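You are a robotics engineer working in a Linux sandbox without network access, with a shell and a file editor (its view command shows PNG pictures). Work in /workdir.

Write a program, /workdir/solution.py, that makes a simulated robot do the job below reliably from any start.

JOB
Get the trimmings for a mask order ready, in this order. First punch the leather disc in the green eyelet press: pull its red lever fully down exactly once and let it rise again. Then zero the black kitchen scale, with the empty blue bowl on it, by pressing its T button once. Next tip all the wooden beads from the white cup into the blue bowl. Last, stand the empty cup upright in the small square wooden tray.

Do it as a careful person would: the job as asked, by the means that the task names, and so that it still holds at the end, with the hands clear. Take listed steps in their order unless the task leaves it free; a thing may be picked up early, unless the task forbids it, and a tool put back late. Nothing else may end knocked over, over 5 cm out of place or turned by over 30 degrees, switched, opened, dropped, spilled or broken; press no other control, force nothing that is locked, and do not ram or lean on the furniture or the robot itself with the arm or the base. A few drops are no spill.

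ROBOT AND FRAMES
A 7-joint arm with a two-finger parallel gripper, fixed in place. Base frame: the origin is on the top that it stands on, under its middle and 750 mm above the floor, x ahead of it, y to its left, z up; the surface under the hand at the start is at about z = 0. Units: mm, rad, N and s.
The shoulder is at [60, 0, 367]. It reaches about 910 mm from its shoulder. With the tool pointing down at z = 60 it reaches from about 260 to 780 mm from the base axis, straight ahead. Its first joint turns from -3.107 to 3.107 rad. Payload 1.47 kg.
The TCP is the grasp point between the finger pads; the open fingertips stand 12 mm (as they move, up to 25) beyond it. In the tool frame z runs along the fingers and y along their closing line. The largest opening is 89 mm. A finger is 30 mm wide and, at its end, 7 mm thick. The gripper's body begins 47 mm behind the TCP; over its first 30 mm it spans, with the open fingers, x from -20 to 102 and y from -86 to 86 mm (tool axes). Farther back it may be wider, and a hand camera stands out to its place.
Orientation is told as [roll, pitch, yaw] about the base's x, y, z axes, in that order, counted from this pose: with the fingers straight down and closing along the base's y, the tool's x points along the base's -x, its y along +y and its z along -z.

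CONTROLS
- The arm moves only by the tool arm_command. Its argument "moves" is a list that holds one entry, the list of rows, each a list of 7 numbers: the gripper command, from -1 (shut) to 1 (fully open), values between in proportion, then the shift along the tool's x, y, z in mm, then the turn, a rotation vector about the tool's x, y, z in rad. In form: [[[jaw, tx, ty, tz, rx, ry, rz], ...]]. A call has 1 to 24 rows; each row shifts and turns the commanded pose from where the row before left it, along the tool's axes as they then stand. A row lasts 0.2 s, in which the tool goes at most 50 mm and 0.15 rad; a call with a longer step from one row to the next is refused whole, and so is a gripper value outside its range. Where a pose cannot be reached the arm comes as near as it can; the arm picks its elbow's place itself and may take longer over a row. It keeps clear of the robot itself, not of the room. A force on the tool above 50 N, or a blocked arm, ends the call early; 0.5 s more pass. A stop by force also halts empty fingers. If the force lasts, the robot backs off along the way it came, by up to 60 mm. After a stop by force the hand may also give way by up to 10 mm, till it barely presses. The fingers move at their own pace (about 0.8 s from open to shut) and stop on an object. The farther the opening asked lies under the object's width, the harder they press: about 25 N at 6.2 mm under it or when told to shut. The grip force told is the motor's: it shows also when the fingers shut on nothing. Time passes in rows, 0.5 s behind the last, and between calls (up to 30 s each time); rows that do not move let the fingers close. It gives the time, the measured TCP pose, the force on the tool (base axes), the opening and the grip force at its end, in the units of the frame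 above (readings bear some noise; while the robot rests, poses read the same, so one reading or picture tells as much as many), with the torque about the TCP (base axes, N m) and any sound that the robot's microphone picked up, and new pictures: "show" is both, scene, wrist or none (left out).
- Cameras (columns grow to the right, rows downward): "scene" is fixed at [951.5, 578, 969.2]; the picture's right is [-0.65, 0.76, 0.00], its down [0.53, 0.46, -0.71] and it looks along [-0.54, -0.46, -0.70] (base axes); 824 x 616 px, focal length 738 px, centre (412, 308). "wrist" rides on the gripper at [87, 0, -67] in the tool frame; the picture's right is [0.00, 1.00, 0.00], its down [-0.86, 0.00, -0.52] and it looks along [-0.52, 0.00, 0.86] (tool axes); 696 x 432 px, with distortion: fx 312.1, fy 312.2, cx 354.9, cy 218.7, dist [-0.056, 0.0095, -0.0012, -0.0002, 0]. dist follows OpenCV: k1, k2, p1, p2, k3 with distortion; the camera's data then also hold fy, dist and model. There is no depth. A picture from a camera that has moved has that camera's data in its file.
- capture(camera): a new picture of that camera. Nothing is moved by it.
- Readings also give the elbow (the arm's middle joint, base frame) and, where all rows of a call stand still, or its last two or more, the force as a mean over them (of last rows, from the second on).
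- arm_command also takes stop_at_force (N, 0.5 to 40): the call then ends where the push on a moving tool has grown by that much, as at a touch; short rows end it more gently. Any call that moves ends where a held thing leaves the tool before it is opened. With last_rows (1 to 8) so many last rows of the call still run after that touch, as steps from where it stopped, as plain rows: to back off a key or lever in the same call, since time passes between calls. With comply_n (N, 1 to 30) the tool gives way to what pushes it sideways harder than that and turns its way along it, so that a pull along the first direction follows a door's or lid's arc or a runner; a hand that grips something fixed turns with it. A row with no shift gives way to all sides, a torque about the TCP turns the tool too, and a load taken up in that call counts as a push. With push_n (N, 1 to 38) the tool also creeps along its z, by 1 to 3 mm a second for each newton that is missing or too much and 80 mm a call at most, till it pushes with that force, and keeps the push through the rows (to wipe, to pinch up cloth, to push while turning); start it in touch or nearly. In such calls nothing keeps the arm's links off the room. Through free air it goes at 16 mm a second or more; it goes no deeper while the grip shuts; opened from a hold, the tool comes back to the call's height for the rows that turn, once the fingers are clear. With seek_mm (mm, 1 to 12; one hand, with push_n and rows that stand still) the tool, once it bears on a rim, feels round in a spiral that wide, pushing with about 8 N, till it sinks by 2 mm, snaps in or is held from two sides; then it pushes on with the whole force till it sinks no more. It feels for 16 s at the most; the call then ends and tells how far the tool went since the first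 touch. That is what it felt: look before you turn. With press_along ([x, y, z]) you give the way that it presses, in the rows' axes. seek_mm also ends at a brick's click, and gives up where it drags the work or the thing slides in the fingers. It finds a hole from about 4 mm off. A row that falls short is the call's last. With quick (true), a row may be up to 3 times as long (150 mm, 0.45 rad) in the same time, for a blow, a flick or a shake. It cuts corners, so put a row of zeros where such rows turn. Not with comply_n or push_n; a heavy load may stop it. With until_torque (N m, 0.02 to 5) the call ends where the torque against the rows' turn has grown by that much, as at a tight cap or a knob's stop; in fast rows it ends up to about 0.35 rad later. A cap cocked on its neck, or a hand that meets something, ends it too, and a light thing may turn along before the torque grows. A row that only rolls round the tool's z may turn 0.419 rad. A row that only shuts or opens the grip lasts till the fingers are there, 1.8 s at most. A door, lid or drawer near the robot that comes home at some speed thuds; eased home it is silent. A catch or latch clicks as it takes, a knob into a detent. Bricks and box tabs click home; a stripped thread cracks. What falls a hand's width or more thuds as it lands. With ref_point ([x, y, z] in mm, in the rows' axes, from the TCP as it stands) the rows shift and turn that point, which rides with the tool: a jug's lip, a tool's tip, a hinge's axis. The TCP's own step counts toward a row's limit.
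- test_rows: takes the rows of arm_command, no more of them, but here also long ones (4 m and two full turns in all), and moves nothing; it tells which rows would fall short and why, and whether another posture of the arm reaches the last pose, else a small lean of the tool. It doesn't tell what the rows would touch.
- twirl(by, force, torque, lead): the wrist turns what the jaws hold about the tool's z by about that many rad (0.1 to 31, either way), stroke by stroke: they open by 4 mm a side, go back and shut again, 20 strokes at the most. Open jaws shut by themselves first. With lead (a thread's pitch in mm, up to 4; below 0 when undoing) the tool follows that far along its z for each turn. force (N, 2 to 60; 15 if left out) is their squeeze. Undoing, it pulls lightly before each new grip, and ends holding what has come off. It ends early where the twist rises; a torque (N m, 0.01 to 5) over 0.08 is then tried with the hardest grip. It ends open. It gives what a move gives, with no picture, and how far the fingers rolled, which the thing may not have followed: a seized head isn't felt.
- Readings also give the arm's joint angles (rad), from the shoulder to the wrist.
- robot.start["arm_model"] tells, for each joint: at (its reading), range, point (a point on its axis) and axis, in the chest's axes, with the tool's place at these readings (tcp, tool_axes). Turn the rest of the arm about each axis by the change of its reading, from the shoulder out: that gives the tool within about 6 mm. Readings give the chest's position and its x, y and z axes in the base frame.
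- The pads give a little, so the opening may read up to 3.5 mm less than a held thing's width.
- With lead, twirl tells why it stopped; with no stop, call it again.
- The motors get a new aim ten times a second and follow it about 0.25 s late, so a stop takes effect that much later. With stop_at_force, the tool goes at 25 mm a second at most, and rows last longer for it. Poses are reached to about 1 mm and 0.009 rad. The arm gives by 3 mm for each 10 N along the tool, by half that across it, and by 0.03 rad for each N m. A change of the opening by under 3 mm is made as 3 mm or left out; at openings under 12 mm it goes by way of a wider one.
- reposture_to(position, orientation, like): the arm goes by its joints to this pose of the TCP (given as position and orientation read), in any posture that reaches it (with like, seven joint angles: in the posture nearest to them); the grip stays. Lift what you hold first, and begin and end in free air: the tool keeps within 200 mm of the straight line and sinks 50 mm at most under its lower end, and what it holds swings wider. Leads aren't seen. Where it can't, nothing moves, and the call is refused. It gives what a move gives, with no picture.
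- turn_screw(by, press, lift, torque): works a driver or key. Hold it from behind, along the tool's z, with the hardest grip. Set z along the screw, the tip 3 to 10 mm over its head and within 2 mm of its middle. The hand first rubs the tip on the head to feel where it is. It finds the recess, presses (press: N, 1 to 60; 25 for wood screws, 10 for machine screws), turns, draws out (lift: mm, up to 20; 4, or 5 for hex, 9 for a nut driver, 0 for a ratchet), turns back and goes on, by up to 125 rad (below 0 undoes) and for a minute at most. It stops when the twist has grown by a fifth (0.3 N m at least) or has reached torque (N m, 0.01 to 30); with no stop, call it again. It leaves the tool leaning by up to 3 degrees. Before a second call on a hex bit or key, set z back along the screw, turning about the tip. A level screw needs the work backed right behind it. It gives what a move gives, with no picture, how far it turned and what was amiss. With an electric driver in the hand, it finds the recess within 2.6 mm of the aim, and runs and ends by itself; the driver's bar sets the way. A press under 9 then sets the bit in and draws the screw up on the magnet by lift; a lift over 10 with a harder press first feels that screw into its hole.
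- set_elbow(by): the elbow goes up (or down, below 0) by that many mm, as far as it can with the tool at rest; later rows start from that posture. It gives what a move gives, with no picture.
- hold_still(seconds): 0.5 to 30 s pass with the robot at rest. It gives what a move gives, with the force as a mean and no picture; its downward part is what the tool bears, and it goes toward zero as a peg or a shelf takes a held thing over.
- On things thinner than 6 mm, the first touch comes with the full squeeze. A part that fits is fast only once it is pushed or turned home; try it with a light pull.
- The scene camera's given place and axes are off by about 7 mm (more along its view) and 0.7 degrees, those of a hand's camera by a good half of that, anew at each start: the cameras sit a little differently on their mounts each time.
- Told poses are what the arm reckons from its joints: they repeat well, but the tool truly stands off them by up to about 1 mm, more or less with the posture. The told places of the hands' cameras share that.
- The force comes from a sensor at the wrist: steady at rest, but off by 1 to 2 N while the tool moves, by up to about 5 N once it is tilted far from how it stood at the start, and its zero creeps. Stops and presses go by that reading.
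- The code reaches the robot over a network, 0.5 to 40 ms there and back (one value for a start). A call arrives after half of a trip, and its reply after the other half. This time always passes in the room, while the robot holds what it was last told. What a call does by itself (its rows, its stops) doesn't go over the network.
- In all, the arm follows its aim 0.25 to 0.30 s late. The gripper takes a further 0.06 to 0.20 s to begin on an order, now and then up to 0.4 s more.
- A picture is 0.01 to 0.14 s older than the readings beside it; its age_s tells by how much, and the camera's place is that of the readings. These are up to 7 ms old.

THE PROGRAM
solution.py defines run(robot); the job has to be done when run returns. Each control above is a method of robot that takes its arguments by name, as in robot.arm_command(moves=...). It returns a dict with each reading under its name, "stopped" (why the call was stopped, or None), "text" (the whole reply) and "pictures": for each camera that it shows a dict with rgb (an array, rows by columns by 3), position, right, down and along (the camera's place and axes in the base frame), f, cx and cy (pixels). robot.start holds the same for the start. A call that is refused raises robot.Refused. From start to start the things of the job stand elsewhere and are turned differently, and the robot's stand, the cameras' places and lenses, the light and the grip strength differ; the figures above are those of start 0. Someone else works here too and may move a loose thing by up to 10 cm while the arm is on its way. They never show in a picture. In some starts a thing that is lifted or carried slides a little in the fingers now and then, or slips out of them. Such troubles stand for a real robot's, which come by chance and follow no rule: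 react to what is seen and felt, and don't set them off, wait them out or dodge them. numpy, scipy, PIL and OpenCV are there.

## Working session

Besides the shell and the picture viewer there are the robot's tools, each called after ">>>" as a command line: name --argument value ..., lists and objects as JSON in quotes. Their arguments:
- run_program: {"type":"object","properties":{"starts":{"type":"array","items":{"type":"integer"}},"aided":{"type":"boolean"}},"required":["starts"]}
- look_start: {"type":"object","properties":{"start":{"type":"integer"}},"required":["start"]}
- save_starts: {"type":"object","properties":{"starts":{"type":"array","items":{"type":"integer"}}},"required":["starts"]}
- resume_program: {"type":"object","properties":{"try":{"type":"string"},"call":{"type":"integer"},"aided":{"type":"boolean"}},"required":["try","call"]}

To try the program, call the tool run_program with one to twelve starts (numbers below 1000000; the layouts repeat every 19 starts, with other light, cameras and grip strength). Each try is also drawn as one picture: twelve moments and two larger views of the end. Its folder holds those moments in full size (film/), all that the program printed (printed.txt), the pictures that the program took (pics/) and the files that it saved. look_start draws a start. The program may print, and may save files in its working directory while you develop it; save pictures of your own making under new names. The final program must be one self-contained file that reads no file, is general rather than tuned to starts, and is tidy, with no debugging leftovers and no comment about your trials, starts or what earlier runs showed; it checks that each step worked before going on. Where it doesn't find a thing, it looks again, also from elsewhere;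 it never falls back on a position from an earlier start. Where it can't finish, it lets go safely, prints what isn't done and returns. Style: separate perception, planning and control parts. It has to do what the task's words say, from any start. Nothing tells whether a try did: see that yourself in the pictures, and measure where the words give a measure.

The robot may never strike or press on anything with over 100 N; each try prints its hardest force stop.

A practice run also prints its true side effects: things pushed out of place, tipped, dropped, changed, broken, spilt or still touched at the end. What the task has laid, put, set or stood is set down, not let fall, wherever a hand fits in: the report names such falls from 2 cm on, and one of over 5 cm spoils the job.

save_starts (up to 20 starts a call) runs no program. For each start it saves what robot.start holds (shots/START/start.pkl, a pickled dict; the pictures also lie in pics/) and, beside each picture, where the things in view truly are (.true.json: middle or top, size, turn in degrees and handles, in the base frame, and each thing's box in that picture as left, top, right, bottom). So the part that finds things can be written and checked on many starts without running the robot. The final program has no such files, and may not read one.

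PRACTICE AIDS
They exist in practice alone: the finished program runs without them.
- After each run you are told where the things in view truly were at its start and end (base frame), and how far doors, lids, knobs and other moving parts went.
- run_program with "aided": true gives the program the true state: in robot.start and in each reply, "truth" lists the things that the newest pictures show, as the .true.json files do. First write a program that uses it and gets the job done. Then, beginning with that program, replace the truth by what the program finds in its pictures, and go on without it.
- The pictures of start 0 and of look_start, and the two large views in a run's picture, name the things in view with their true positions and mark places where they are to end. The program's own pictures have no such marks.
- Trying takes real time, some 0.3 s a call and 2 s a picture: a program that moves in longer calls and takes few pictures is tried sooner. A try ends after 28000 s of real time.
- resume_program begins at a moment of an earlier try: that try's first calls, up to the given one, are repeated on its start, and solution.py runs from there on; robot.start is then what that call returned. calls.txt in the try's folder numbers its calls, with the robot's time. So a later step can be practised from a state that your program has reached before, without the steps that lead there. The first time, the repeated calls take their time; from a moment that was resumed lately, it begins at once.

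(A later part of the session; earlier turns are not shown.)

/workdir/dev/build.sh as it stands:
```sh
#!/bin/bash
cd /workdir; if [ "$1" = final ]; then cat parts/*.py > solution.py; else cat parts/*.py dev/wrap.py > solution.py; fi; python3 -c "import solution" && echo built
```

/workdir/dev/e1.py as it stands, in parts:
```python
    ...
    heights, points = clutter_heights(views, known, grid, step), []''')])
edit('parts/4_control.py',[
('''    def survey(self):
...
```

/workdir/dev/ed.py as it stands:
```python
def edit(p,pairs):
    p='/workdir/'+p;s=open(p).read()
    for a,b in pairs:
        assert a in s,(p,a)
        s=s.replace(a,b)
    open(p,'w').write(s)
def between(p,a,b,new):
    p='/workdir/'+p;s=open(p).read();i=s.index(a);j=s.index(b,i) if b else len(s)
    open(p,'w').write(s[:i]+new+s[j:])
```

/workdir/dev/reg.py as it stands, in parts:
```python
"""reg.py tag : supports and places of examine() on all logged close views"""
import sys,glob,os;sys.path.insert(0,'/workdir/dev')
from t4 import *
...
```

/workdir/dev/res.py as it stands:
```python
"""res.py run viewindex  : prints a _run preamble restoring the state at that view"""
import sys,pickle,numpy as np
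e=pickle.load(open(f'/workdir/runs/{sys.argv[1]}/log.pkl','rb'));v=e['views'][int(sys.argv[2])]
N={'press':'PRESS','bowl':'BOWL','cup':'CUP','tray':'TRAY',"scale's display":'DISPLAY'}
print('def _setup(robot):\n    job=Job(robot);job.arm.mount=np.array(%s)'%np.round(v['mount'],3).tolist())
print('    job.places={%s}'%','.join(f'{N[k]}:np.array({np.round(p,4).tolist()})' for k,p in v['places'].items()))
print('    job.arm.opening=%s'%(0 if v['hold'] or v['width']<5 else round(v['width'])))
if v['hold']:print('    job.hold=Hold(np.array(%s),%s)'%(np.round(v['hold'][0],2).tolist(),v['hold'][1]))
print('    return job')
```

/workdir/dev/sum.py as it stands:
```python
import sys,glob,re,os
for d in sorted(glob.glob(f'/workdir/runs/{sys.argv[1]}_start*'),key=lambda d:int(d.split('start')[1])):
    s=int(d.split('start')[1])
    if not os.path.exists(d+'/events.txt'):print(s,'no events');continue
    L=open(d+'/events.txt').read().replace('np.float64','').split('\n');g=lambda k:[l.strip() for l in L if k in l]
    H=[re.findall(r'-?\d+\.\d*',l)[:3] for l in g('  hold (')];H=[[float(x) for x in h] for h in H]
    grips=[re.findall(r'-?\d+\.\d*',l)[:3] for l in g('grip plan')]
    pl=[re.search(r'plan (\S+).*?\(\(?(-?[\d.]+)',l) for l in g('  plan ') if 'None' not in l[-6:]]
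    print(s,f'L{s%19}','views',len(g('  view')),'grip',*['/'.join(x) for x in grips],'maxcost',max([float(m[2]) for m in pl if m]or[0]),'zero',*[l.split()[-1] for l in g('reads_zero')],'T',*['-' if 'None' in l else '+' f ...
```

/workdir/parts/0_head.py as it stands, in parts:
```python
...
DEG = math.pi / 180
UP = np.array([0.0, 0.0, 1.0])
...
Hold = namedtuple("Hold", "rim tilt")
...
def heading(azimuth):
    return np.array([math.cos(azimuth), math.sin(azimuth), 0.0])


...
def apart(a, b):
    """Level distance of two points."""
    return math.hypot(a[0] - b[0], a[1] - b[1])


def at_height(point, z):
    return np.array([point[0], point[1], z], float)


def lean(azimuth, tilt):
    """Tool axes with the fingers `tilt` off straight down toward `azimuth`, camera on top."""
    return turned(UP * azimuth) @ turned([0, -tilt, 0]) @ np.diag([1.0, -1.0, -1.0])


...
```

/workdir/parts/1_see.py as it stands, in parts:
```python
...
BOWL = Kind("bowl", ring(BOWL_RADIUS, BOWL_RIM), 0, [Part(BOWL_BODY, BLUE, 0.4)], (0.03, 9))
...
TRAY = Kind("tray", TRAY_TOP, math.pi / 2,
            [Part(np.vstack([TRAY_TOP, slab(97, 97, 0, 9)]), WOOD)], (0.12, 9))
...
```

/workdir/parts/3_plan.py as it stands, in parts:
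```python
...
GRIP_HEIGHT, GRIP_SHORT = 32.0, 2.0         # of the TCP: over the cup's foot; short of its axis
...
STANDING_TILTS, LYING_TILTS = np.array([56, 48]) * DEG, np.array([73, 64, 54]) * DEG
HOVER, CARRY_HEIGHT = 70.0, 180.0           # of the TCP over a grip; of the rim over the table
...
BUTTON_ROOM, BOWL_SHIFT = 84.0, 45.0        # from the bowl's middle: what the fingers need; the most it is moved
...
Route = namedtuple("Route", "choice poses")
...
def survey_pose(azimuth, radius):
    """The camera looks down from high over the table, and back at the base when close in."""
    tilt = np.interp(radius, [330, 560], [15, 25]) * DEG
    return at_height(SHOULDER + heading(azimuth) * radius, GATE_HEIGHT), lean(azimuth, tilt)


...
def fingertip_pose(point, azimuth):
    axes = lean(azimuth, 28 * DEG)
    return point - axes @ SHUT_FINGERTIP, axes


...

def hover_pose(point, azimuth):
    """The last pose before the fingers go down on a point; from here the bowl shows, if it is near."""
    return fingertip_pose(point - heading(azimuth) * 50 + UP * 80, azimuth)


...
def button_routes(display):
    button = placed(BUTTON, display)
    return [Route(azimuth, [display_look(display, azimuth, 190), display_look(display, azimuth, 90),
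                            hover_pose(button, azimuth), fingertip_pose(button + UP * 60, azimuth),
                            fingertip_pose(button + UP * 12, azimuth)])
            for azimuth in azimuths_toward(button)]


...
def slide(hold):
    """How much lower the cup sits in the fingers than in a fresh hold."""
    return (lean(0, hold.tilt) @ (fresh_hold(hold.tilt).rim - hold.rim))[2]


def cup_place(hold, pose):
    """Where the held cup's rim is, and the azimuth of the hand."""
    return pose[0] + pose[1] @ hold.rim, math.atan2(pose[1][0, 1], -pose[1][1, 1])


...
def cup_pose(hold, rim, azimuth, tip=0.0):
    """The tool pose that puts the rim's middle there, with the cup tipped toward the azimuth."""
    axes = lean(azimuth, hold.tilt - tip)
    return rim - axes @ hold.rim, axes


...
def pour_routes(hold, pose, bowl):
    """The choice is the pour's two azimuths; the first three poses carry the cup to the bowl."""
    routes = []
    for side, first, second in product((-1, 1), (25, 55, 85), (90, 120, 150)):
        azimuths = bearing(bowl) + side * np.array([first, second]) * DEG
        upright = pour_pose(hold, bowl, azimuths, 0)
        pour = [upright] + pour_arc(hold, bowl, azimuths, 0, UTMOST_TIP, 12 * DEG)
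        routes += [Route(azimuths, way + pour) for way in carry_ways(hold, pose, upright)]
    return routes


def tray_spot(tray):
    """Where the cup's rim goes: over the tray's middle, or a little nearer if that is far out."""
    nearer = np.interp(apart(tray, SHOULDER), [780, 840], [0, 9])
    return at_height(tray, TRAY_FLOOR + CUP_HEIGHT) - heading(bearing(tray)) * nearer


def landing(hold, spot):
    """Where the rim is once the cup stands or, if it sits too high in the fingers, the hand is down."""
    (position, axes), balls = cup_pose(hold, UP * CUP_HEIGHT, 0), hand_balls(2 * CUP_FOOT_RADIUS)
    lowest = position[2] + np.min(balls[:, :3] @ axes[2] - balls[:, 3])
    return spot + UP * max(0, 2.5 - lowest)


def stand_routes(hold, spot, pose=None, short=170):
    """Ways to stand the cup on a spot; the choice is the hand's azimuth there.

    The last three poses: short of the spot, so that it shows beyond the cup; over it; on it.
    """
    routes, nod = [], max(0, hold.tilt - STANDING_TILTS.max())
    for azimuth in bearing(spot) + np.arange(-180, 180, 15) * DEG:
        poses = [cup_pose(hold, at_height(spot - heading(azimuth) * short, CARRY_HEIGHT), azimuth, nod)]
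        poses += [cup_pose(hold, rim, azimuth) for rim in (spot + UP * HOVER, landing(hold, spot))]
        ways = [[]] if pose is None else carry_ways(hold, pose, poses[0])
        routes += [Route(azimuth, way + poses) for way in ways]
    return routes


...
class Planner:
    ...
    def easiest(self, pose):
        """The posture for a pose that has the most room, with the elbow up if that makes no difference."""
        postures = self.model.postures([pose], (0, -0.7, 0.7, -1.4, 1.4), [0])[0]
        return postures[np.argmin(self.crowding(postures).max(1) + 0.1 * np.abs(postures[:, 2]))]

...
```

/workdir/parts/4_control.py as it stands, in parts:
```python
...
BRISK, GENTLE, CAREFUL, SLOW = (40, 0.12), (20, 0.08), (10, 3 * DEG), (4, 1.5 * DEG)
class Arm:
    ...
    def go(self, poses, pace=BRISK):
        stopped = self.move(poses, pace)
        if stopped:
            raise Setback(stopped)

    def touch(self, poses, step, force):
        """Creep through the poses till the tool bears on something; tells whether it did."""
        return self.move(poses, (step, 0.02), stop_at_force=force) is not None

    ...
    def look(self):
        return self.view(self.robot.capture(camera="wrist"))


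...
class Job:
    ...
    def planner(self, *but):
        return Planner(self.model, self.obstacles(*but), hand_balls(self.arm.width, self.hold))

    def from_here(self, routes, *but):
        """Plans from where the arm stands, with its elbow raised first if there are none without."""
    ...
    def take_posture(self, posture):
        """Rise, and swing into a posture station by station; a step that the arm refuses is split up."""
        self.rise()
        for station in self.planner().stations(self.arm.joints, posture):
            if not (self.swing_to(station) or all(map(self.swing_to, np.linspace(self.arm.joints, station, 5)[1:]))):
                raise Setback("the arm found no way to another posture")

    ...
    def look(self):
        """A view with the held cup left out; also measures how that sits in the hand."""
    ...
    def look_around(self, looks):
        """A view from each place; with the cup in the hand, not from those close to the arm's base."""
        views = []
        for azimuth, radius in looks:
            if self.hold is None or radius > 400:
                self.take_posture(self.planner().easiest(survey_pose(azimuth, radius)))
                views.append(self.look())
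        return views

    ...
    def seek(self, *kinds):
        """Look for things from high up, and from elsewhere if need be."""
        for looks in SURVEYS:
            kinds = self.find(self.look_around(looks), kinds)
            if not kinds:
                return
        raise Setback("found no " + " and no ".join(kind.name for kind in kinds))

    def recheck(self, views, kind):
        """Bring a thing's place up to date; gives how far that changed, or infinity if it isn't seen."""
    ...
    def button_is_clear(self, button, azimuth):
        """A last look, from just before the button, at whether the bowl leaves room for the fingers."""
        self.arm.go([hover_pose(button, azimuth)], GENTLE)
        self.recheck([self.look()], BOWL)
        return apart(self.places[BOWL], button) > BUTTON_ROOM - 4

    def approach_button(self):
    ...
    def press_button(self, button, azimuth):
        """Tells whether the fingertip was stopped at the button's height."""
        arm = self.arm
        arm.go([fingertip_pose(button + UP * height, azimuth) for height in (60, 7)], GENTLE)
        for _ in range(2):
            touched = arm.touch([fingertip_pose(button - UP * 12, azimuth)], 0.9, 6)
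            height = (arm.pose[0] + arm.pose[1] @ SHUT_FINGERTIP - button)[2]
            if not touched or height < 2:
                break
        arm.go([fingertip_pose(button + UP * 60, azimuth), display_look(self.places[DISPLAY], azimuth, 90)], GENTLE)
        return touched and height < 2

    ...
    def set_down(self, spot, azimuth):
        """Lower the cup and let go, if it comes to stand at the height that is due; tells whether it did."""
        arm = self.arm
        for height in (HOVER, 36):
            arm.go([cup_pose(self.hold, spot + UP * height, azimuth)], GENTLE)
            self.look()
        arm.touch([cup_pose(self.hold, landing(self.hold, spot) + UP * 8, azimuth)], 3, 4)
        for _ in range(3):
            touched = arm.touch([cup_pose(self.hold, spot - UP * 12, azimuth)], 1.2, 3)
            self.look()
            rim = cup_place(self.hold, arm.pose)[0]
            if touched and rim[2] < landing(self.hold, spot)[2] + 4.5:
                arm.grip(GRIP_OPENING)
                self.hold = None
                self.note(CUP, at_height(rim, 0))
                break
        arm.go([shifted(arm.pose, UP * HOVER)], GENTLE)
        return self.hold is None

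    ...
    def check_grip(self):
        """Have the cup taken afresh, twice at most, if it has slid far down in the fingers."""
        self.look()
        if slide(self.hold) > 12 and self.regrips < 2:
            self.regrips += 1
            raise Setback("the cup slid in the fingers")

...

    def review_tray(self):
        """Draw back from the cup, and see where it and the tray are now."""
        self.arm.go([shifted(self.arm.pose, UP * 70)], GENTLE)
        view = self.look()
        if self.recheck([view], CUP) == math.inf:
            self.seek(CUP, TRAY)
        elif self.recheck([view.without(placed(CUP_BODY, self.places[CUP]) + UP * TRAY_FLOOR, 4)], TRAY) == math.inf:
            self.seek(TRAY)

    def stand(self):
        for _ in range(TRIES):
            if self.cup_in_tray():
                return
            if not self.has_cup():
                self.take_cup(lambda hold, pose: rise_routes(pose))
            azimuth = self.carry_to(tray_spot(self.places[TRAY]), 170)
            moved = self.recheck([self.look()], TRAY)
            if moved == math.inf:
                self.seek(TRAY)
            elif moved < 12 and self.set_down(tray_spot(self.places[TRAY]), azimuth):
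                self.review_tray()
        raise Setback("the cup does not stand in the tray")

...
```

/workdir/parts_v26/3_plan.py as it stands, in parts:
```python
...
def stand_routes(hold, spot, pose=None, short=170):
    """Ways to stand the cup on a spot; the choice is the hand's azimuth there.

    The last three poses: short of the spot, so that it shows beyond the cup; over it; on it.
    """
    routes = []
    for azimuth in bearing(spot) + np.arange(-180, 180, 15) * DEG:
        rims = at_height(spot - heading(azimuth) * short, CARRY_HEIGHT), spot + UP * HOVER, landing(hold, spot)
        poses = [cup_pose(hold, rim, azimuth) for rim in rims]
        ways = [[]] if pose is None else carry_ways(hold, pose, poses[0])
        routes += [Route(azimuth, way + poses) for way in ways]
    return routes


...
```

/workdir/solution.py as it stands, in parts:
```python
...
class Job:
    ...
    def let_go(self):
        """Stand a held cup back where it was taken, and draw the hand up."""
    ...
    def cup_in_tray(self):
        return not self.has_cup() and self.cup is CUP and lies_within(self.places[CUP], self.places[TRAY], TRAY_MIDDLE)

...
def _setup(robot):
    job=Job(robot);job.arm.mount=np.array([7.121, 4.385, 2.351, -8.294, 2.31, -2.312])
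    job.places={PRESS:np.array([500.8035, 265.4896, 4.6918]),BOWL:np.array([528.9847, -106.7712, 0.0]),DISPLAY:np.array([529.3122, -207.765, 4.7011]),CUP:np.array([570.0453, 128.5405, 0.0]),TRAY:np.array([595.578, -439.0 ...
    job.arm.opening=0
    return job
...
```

```bash
cd /workdir; cp -r parts parts_v40; cat > /tmp/e.py <<'E'
import sys;sys.path.insert(0,'/workdir/dev')
from ed import *
edit('parts/3_plan.py',[
('''def cup_place(hold, pose):''','''def footing(hold):
    """The upright hold with the same foot: a cup that slides forward leans, and its foot lags behind."""
    ahead = lean(0, hold.tilt)[0]
    return Hold(hold.rim - 0.6 * (hold.rim @ ahead - GRIP_SHORT) * ahead, hold.tilt)


def cup_place(hold, pose):'''),
('''    routes, nod = [], max(0, hold.tilt - STANDING_TILTS.max())
''','''    routes = []
'''),
('''        poses = [cup_pose(hold, at_height(spot - heading(azimuth) * short, CARRY_HEIGHT), azimuth, nod)]
        poses += [cup_pose(hold, rim, azimuth) for rim in (spot + UP * HOVER, landing(hold, spot))]
''','''        rims = at_height(spot - heading(azimuth) * short, CARRY_HEIGHT), spot + UP * HOVER, landing(hold, spot)
        poses = [cup_pose(hold, rim, azimuth) for rim in rims]
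'''),
('''def hover_pose(point, azimuth):
    """The last pose before the fingers go down on a point; from here the bowl shows, if it is near."""
    return fingertip_pose(point - heading(azimuth) * 50 + UP * 80, azimuth)
''','''def hover_poses(point, azimuth):
    """The last poses before the fingers go down on a point, both higher than the bowl's rim."""
    return [fingertip_pose(point + offset, azimuth) for offset in (UP * 80 - heading(azimuth) * 50, UP * 55)]
'''),
('''                            hover_pose(button, azimuth), fingertip_pose(button + UP * 60, azimuth),
                            fingertip_pose(button + UP * 12, azimuth)])''','''                            *hover_poses(button, azimuth), fingertip_pose(button + UP * 12, azimuth)])'''),
])
edit('parts/4_control.py',[
('''        """A view from each place; with the cup in the hand, not from those close to the arm's base."""
        views = []
        for azimuth, radius in looks:
            if self.hold is None or radius > 400:
                self.take_posture(self.planner().easiest(survey_pose(azimuth, radius)))
                views.append(self.look())
''','''        views = []
        for azimuth, radius in looks:
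            self.take_posture(self.planner().easiest(survey_pose(azimuth, radius)))
            views.append(self.look())
'''),
('''        """A last look, from just before the button, at whether the bowl leaves room for the fingers."""
        self.arm.go([hover_pose(button, azimuth)], GENTLE)
        self.recheck([self.look()], BOWL)
        return apart(self.places[BOWL], button) > BUTTON_ROOM - 4
''','''        """Come over the button, looking to the last at whether the bowl stays put and leaves room."""
        for pose in hover_poses(button, azimuth):
            self.arm.go([pose], GENTLE)
            if 12 < self.recheck([self.look()], BOWL) < math.inf:
                return False
        return apart(self.places[BOWL], button) > BUTTON_ROOM - 4
'''),
('''        arm.go([fingertip_pose(button + UP * height, azimuth) for height in (60, 7)], GENTLE)
''','''        arm.go([fingertip_pose(button + UP * 7, azimuth)], GENTLE)
'''),
('''            arm.go([cup_pose(self.hold, spot + UP * height, azimuth)], GENTLE)
            self.look()
        arm.touch([cup_pose(self.hold, landing(self.hold, spot) + UP * 8, azimuth)], 3, 4)
        for _ in range(3):
            touched = arm.touch([cup_pose(self.hold, spot - UP * 12, azimuth)], 1.2, 3)
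            self.look()
            rim = cup_place(self.hold, arm.pose)[0]
''','''            arm.go([cup_pose(footing(self.hold), spot + UP * height, azimuth)], GENTLE)
            self.look()
        arm.touch([cup_pose(footing(self.hold), landing(self.hold, spot) + UP * 8, azimuth)], 3, 4)
        for _ in range(3):
            touched = arm.touch([cup_pose(footing(self.hold), spot - UP * 12, azimuth)], 1.2, 3)
            self.look()
            rim = cup_place(footing(self.hold), arm.pose)[0]
'''),
('''if it has slid far down in the fingers."""
        self.look()
        if slide(self.hold) > 12 and''','''if it has slid far in the fingers."""
        self.look()
        if abs(slide(self.hold)) > 12 and'''),
('''    def review_tray(self):''','''    def sight_tray(self):
        """Look for the tray beyond the cup, tipping that aside if need be; gives how far it was off."""
        upright, moved = self.arm.aim, self.recheck([self.look()], TRAY)
        for nod in (20 * DEG, 40 * DEG):
            routes = [Route(None, [cup_pose(self.hold, *cup_place(self.hold, upright), nod), upright])]
            if moved == math.inf and self.from_here(routes):
                self.arm.go(routes[0].poses[:1], GENTLE)
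                moved = self.recheck([self.look()], TRAY)
                self.arm.go([upright], GENTLE)
        return moved

    def review_tray(self):'''),
('''    def stand(self):
        for _''','''    def stand(self):
        """Stand the cup where the tray was last seen, and look with a free hand at whether it is in it."""
        for _'''),
('''            moved = self.recheck([self.look()], TRAY)
            if moved == math.inf:
                self.seek(TRAY)
            elif moved < 12 and self.set_down(tray_spot(self.places[TRAY]), azimuth):
                self.review_tray()
''','''            if 12 < self.sight_tray() < math.inf:
                continue
            if self.set_down(tray_spot(self.places[TRAY]), azimuth):
                self.review_tray()
'''),
])
E
python3 /tmp/e.py; dev/build.sh; grep -n "set_elbow\|capture\|reposture" runs/040_start601/calls.txt | sed -n 60,90p | tr '\n' ';'; tail -3 runs/040_start601/calls.txt
```

```text
built
108:108 187.1 s reposture_to;109:109 188.4 s reposture_to;110:110 188.5 s capture;111:111 190.7 s reposture_to;112:112 190.7 s capture;113:113 193.7 s reposture_to;114:114 193.8 s capture;117:117 202.9 s capture;119:119 207.2 s reposture_to;120:120 208.7 s reposture_to;121:121 210.1 s reposture_to;122:122 212.0 s reposture_to;123:123 214.3 s reposture_to;124:124 216.3 s reposture_to;125:125 216.3 s capture;126:126 218.8 s reposture_to;127:127 218.8 s capture;128:128 221.4 s reposture_to;129:129 221.4 s capture;132:132 231.4 s capture;134:134 237.0 s reposture_to;135:135 238.6 s reposture_to;136:136 240.7 s reposture_to;137:137 242.5 s reposture_to;138:138 244.0 s reposture_to;140:140 248.1 s reposture_to;141:141 249.7 s reposture_to;142:142 249.7 s capture;143:143 251.9 s reposture_to;144:144 251.9 s capture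;145:145 253.6 s reposture_to;201 345.7 s reposture_to
202 345.8 s capture
203 350.6 s arm_command
```

>>> run_program --starts '[601,602,603,608,505,552]'

```text
start 601: the program ran to its end; ended at 206 s after 131 calls; force stops 0; side effects: none; picture: runs/043_start601/film.png
truly, at the start (base frame, mm): press lever middle [500.0, 254.0, 224.0], turned to -0.0 degrees (shut 0.0, open 65.0); kitchen scale tare button middle [585.0, -206.0, 19.0], slid to -0.0 (shut 0.0, open 2.0); bead cup middle [456.0, 146.0, 30.0], turned -26.0 degrees; sorting bowl middle [530.0, -102.0, 41.0], turned 0.0 degrees; wooden tray top [344.0, -400.0, 4.0], turned 153.0 degrees
truly, at the end (base frame, mm): press lever middle [500.0, 254.0, 224.0], turned to -0.0 degrees (shut 0.0, open 65.0); kitchen scale tare button middle [585.0, -206.0, 19.0], slid to -0.0 (shut 0.0, open 2.0); bead cup middle [348.0, -398.0, 34.0], turned 66.0 degrees; sorting bowl middle [500.0, -144.0, 41.0], turned 1.0 degrees; wooden tray top [344.0, -400.0, 4.0], turned 153.0 degrees
truly, parts that move: press lever turns from 0 (shut) to 65 (open) degrees: -0 at the start, -0 to 65 on the way, -0 at the end; kitchen scale tare button slides from 0 (shut) to 2 (open) mm: -0 at the start, -0 to 1.5 on the way, -0 at the end; press ram slides from 0 (shut) to 24 (open) mm: -0 at the start, -0 to 23.5 on the way, -0 at the end; roll of sticky tape turns from 0 (shut) to 360 (open) degrees: 0 at the start, 0 to 0 on the way, 0 at the end; zero key slides from 0 (shut) to 2 (open) mm: -0 at the start, -0 to -0 on the way, -0 at the end; count key slides from 0 (shut) to 2 (open) mm: -0 at the start, -0 to -0 on the way, -0 at the end

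start 602: the program ran to its end; ended at 195 s after 114 calls; force stops 0; side effects: none; picture: runs/043_start602/film.png
truly, at the start (base frame, mm): press lever middle [500.0, 254.0, 224.0], turned to -0.0 degrees (shut 0.0, open 65.0); kitchen scale tare button middle [585.0, -206.0, 19.0], slid to -0.0 (shut 0.0, open 2.0); bead cup middle [419.0, 196.0, 30.0], turned -52.0 degrees; sorting bowl middle [530.0, -102.0, 41.0], turned 0.0 degrees; wooden tray top [620.0, -317.0, 4.0], turned -43.0 degrees
truly, at the end (base frame, mm): press lever middle [500.0, 254.0, 224.0], turned to -0.0 degrees (shut 0.0, open 65.0); kitchen scale tare button middle [585.0, -206.0, 19.0], slid to -0.0 (shut 0.0, open 2.0); bead cup middle [614.0, -321.0, 34.0], turned -112.0 degrees; sorting bowl middle [530.0, -102.0, 41.0], turned 0.0 degrees; wooden tray top [620.0, -317.0, 4.0], turned -43.0 degrees
truly, parts that move: press lever turns from 0 (shut) to 65 (open) degrees: -0 at the start, -0 to 65 on the way, -0 at the end; kitchen scale tare button slides from 0 (shut) to 2 (open) mm: -0 at the start, -0 to 1.6 on the way, -0 at the end; press ram slides from 0 (shut) to 24 (open) mm: -0 at the start, -0 to 23.5 on the way, -0 at the end; roll of sticky tape turns from 0 (shut) to 360 (open) degrees: 0 at the start, 0 to 0 on the way, 0 at the end; zero key slides from 0 (shut) to 2 (open) mm: -0 at the start, -0 to -0 on the way, -0 at the end; count key slides from 0 (shut) to 2 (open) mm: -0 at the start, -0 to -0 on the way, -0 at the end

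start 603: the program ran to its end; ended at 209 s after 117 calls; force stops 0; side effects: none; picture: runs/043_start603/film.png
truly, at the start (base frame, mm): press lever middle [500.0, 254.0, 224.0], turned to -0.0 degrees (shut 0.0, open 65.0); kitchen scale tare button middle [585.0, -206.0, 19.0], slid to -0.0 (shut 0.0, open 2.0); bead cup middle [569.0, 131.0, 30.0], turned -52.0 degrees; sorting bowl middle [530.0, -102.0, 41.0], turned 0.0 degrees; wooden tray top [596.0, -439.0, 4.0], turned -178.0 degrees
truly, at the end (base frame, mm): press lever middle [500.0, 254.0, 224.0], turned to -0.0 degrees (shut 0.0, open 65.0); kitchen scale tare button middle [585.0, -206.0, 19.0], slid to -0.0 (shut 0.0, open 2.0); bead cup middle [598.0, -434.0, 34.0], turned 107.0 degrees; sorting bowl middle [530.0, -102.0, 41.0], turned 0.0 degrees; wooden tray top [597.0, -439.0, 4.0], turned -178.0 degrees
truly, parts that move: press lever turns from 0 (shut) to 65 (open) degrees: -0 at the start, -0 to 65 on the way, -0 at the end; kitchen scale tare button slides from 0 (shut) to 2 (open) mm: -0 at the start, -0 to 1.5 on the way, -0 at the end; press ram slides from 0 (shut) to 24 (open) mm: -0 at the start, -0 to 23.5 on the way, -0 at the end; roll of sticky tape turns from 0 (shut) to 360 (open) degrees: 0 at the start, 0 to 0 on the way, 0 at the end; zero key slides from 0 (shut) to 2 (open) mm: -0 at the start, -0 to -0 on the way, -0 at the end; count key slides from 0 (shut) to 2 (open) mm: -0 at the start, -0 to -0 on the way, -0 at the end

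start 608: the program ran to its end; ended at 179 s after 106 calls; force stops 0; side effects: none; picture: runs/043_start608/film.png
truly, at the start (base frame, mm): press lever middle [386.0, 321.0, 224.0], turned to -0.0 degrees (shut 0.0, open 65.0); kitchen scale tare button middle [771.0, 56.0, 19.0], slid to -0.0 (shut 0.0, open 2.0); bead cup middle [346.0, 195.0, 30.0], turned 11.0 degrees; sorting bowl middle [659.0, 91.0, 41.0], turned 45.0 degrees; wooden tray top [699.0, -192.0, 4.0], turned -32.0 degrees
truly, at the end (base frame, mm): press lever middle [386.0, 321.0, 224.0], turned to -0.0 degrees (shut 0.0, open 65.0); kitchen scale tare button middle [771.0, 56.0, 19.0], slid to -0.0 (shut 0.0, open 2.0); bead cup middle [702.0, -190.0, 34.0], turned -46.0 degrees; sorting bowl middle [659.0, 91.0, 41.0], turned 45.0 degrees; wooden tray top [699.0, -193.0, 4.0], turned -32.0 degrees
truly, parts that move: press lever turns from 0 (shut) to 65 (open) degrees: -0 at the start, -0 to 65 on the way, -0 at the end; kitchen scale tare button slides from 0 (shut) to 2 (open) mm: -0 at the start, -0 to 1.4 on the way, -0 at the end; press ram slides from 0 (shut) to 24 (open) mm: -0 at the start, -0 to 23.5 on the way, -0 at the end; roll of sticky tape turns from 0 (shut) to 360 (open) degrees: 0 at the start, 0 to 0 on the way, 0 at the end; zero key slides from 0 (shut) to 2 (open) mm: -0 at the start, -0 to -0 on the way, -0 at the end; count key slides from 0 (shut) to 2 (open) mm: -0 at the start, -0 to -0 on the way, -0 at the end

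start 505: the program ran to its end; ended at 179 s after 104 calls; force stops 0; side effects: none; picture: runs/043_start505/film.png
truly, at the start (base frame, mm): press lever middle [386.0, 392.0, 224.0], turned to -0.0 degrees (shut 0.0, open 65.0); kitchen scale tare button middle [771.0, 127.0, 19.0], slid to -0.0 (shut 0.0, open 2.0); bead cup middle [585.0, 308.0, 30.0], turned 153.0 degrees; sorting bowl middle [659.0, 161.0, 41.0], turned 45.0 degrees; wooden tray top [870.0, -74.0, 4.0], turned -27.0 degrees
truly, at the end (base frame, mm): press lever middle [386.0, 392.0, 224.0], turned to -0.0 degrees (shut 0.0, open 65.0); kitchen scale tare button middle [771.0, 127.0, 19.0], slid to -0.0 (shut 0.0, open 2.0); bead cup middle [865.0, -73.0, 34.0], turned 133.0 degrees; sorting bowl middle [659.0, 161.0, 41.0], turned 45.0 degrees; wooden tray top [870.0, -74.0, 4.0], turned -27.0 degrees
truly, parts that move: press lever turns from 0 (shut) to 65 (open) degrees: -0 at the start, -0 to 65 on the way, -0 at the end; kitchen scale tare button slides from 0 (shut) to 2 (open) mm: -0 at the start, -0 to 1.4 on the way, -0 at the end; press ram slides from 0 (shut) to 24 (open) mm: -0 at the start, -0 to 23.5 on the way, -0 at the end; roll of sticky tape turns from 0 (shut) to 360 (open) degrees: 0 at the start, 0 to 0 on the way, 0 at the end; zero key slides from 0 (shut) to 2 (open) mm: -0 at the start, -0 to -0 on the way, -0 at the end; count key slides from 0 (shut) to 2 (open) mm: -0 at the start, -0 to -0 on the way, -0 at the end

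start 552: the program ran to its end; ended at 192 s after 112 calls; force stops 0; side effects: none; picture: runs/043_start552/film.png
truly, at the start (base frame, mm): press lever middle [500.0, 254.0, 224.0], turned to -0.0 degrees (shut 0.0, open 65.0); kitchen scale tare button middle [585.0, -206.0, 19.0], slid to -0.0 (shut 0.0, open 2.0); bead cup middle [376.0, 144.0, 30.0], turned 159.0 degrees; sorting bowl middle [530.0, -102.0, 41.0], turned 0.0 degrees; wooden tray top [618.0, -364.0, 4.0], turned -114.0 degrees
truly, at the end (base frame, mm): press lever middle [500.0, 254.0, 224.0], turned to -0.0 degrees (shut 0.0, open 65.0); kitchen scale tare button middle [585.0, -206.0, 19.0], slid to -0.0 (shut 0.0, open 2.0); bead cup middle [618.0, -362.0, 34.0], turned 64.0 degrees; sorting bowl middle [530.0, -102.0, 41.0], turned 0.0 degrees; wooden tray top [618.0, -364.0, 4.0], turned -114.0 degrees
truly, parts that move: press lever turns from 0 (shut) to 65 (open) degrees: -0 at the start, -0 to 65 on the way, -0 at the end; kitchen scale tare button slides from 0 (shut) to 2 (open) mm: -0 at the start, -0 to 1.5 on the way, -0 at the end; press ram slides from 0 (shut) to 24 (open) mm: -0 at the start, -0 to 23.5 on the way, -0 at the end; roll of sticky tape turns from 0 (shut) to 360 (open) degrees: 0 at the start, 0 to 0 on the way, 0 at the end; zero key slides from 0 (shut) to 2 (open) mm: -0 at the start, -0 to -0 on the way, -0 at the end; count key slides from 0 (shut) to 2 (open) mm: -0 at the start, -0 to -0 on the way, -0 at the end
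```

```bash
cd /workdir; python3 dev/sum.py 043; grep -n "note bowl\|button_is_clear\|reads_zero" runs/043_start601/events.txt | cut -c1-110; grep -n "179.6\|179.7" runs/040_start601/calls.txt; dev/build.sh; python3 dev/res.py 040_start601 24 >> solution.py; cat >> solution.py <<'E'
def _run(robot):
    job=_setup(robot);az=cup_place(job.hold,job.arm.pose)[1]
    print(job.sight_tray(),job.places[TRAY])
    print(job.set_down(tray_spot(job.places[TRAY]),az));job.review_tray();print(job.cup_in_tray());job.let_go()
E
```

```text
505 L11 views 29 grip 1.06/45./56. maxcost 1.18 zero True T + + beads F nohold 0 last [3.83, 0.68, 25.33]
552 L1 views 29 grip 0.49/120./56. maxcost 1.01 zero True T + + beads F nohold 0 last [2.6, -1.64, 30.89] ELBOW
601 L12 views 34 grip 0.33/120./56. maxcost 1.02 zero True T + + + + beads F F nohold 0 last [3.56, -0.24, 28.53] ELBOW
602 L13 views 29 grip 0.46/75./48. maxcost 3.01 zero True T + + beads F nohold 0 last [11.8, -0.35, 31.43]
603 L14 views 30 grip 0.39/105./56. maxcost 1.26 zero True T + + beads F F nohold 0 last [4.85, -3.81, 39.76] ELBOW
608 L0 views 29 grip 0.53/120./56. maxcost 4.2 zero True T + + beads F nohold 0 last [10.65, -1.29, 36.85]
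26:  note bowl [ 530.15 -101.93    0.  ]
60:  note bowl [ 529.48 -103.23   -0.  ]
64:  note bowl [ 529.3  -102.87    0.  ]
66:  move go<button_is_clear<approach_button<zero_scale t 92.7 p [ 541.9 -229.6  129.5] q [-0.42  0.45 -0.11  
67:  view 11 look<look<button_is_clear<approach_button<zero_scale
68:  note bowl [ 530.5  -102.33    0.  ]
69:  move go<button_is_clear<approach_button<zero_scale t 94.0 p [ 585.7 -205.6  105.2] q [-0.37  0.57 -0.07  
70:  view 12 look<look<button_is_clear<approach_button<zero_scale
71:  note bowl [ 501.09 -145.13   -0.  ]
79:  note bowl [ 500.08 -144.69    0.  ]
83:  note bowl [ 500.15 -144.87    0.  ]
85:  move go<button_is_clear<approach_button<zero_scale t 104.6 p [ 542.4 -229.4  130.8] q [-0.41  0.45 -0.12 
86:  view 15 look<look<button_is_clear<approach_button<zero_scale
87:  note bowl [ 500.29 -145.27    0.  ]
88:  move go<button_is_clear<approach_button<zero_scale t 105.8 p [ 586.7 -205.8  105.9] q [-0.37  0.57 -0.07 
89:  view 16 look<look<button_is_clear<approach_button<zero_scale
90:  note bowl [ 500.58 -144.92    0.  ]
95:  note bowl [ 500.22 -144.95    0.  ]
96:  reads_zero True
123:  note bowl [ 500.57 -143.5     0.  ]
127:  note bowl [ 500.79 -142.94    0.  ]
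103:103 179.6 s arm_command
104:104 179.7 s capture
built
```

>>> resume_program --try "040_start601" --call 103

```text
start 601: the program ran to its end; ended at 199 s after 17 calls; force stops 0; side effects: none; picture: runs/044_start601/film.png
truly, at the start (base frame, mm): press lever middle [500.0, 254.0, 224.0], turned to -0.0 degrees (shut 0.0, open 65.0); kitchen scale tare button middle [585.0, -206.0, 19.0], slid to -0.0 (shut 0.0, open 2.0); bead cup middle [456.0, 146.0, 30.0], turned -26.0 degrees; sorting bowl middle [530.0, -102.0, 41.0], turned 0.0 degrees; wooden tray top [344.0, -400.0, 4.0], turned 153.0 degrees
truly, at the end (base frame, mm): press lever middle [500.0, 254.0, 224.0], turned to -0.0 degrees (shut 0.0, open 65.0); kitchen scale tare button middle [585.0, -206.0, 19.0], slid to -0.0 (shut 0.0, open 2.0); bead cup middle [353.0, -395.0, 34.0], turned 63.0 degrees; sorting bowl middle [530.0, -102.0, 41.0], turned 0.0 degrees; wooden tray top [345.0, -401.0, 4.0], turned 153.0 degrees
truly, parts that move: press lever turns from 0 (shut) to 65 (open) degrees: -0 at the start, -0 to 65 on the way, -0 at the end; kitchen scale tare button slides from 0 (shut) to 2 (open) mm: -0 at the start, -0 to 1.4 on the way, -0 at the end; press ram slides from 0 (shut) to 24 (open) mm: -0 at the start, -0 to 23.5 on the way, -0 at the end; roll of sticky tape turns from 0 (shut) to 360 (open) degrees: 0 at the start, 0 to 0 on the way, 0 at the end; zero key slides from 0 (shut) to 2 (open) mm: -0 at the start, -0 to -0 on the way, -0 at the end; count key slides from 0 (shut) to 2 (open) mm: -0 at the start, -0 to -0 on the way, -0 at the end
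6.502290262005639 [ 350.34 -395.05    1.08]
True
True
```

```bash
cd /workdir; dev/build.sh
```

```text
built
```

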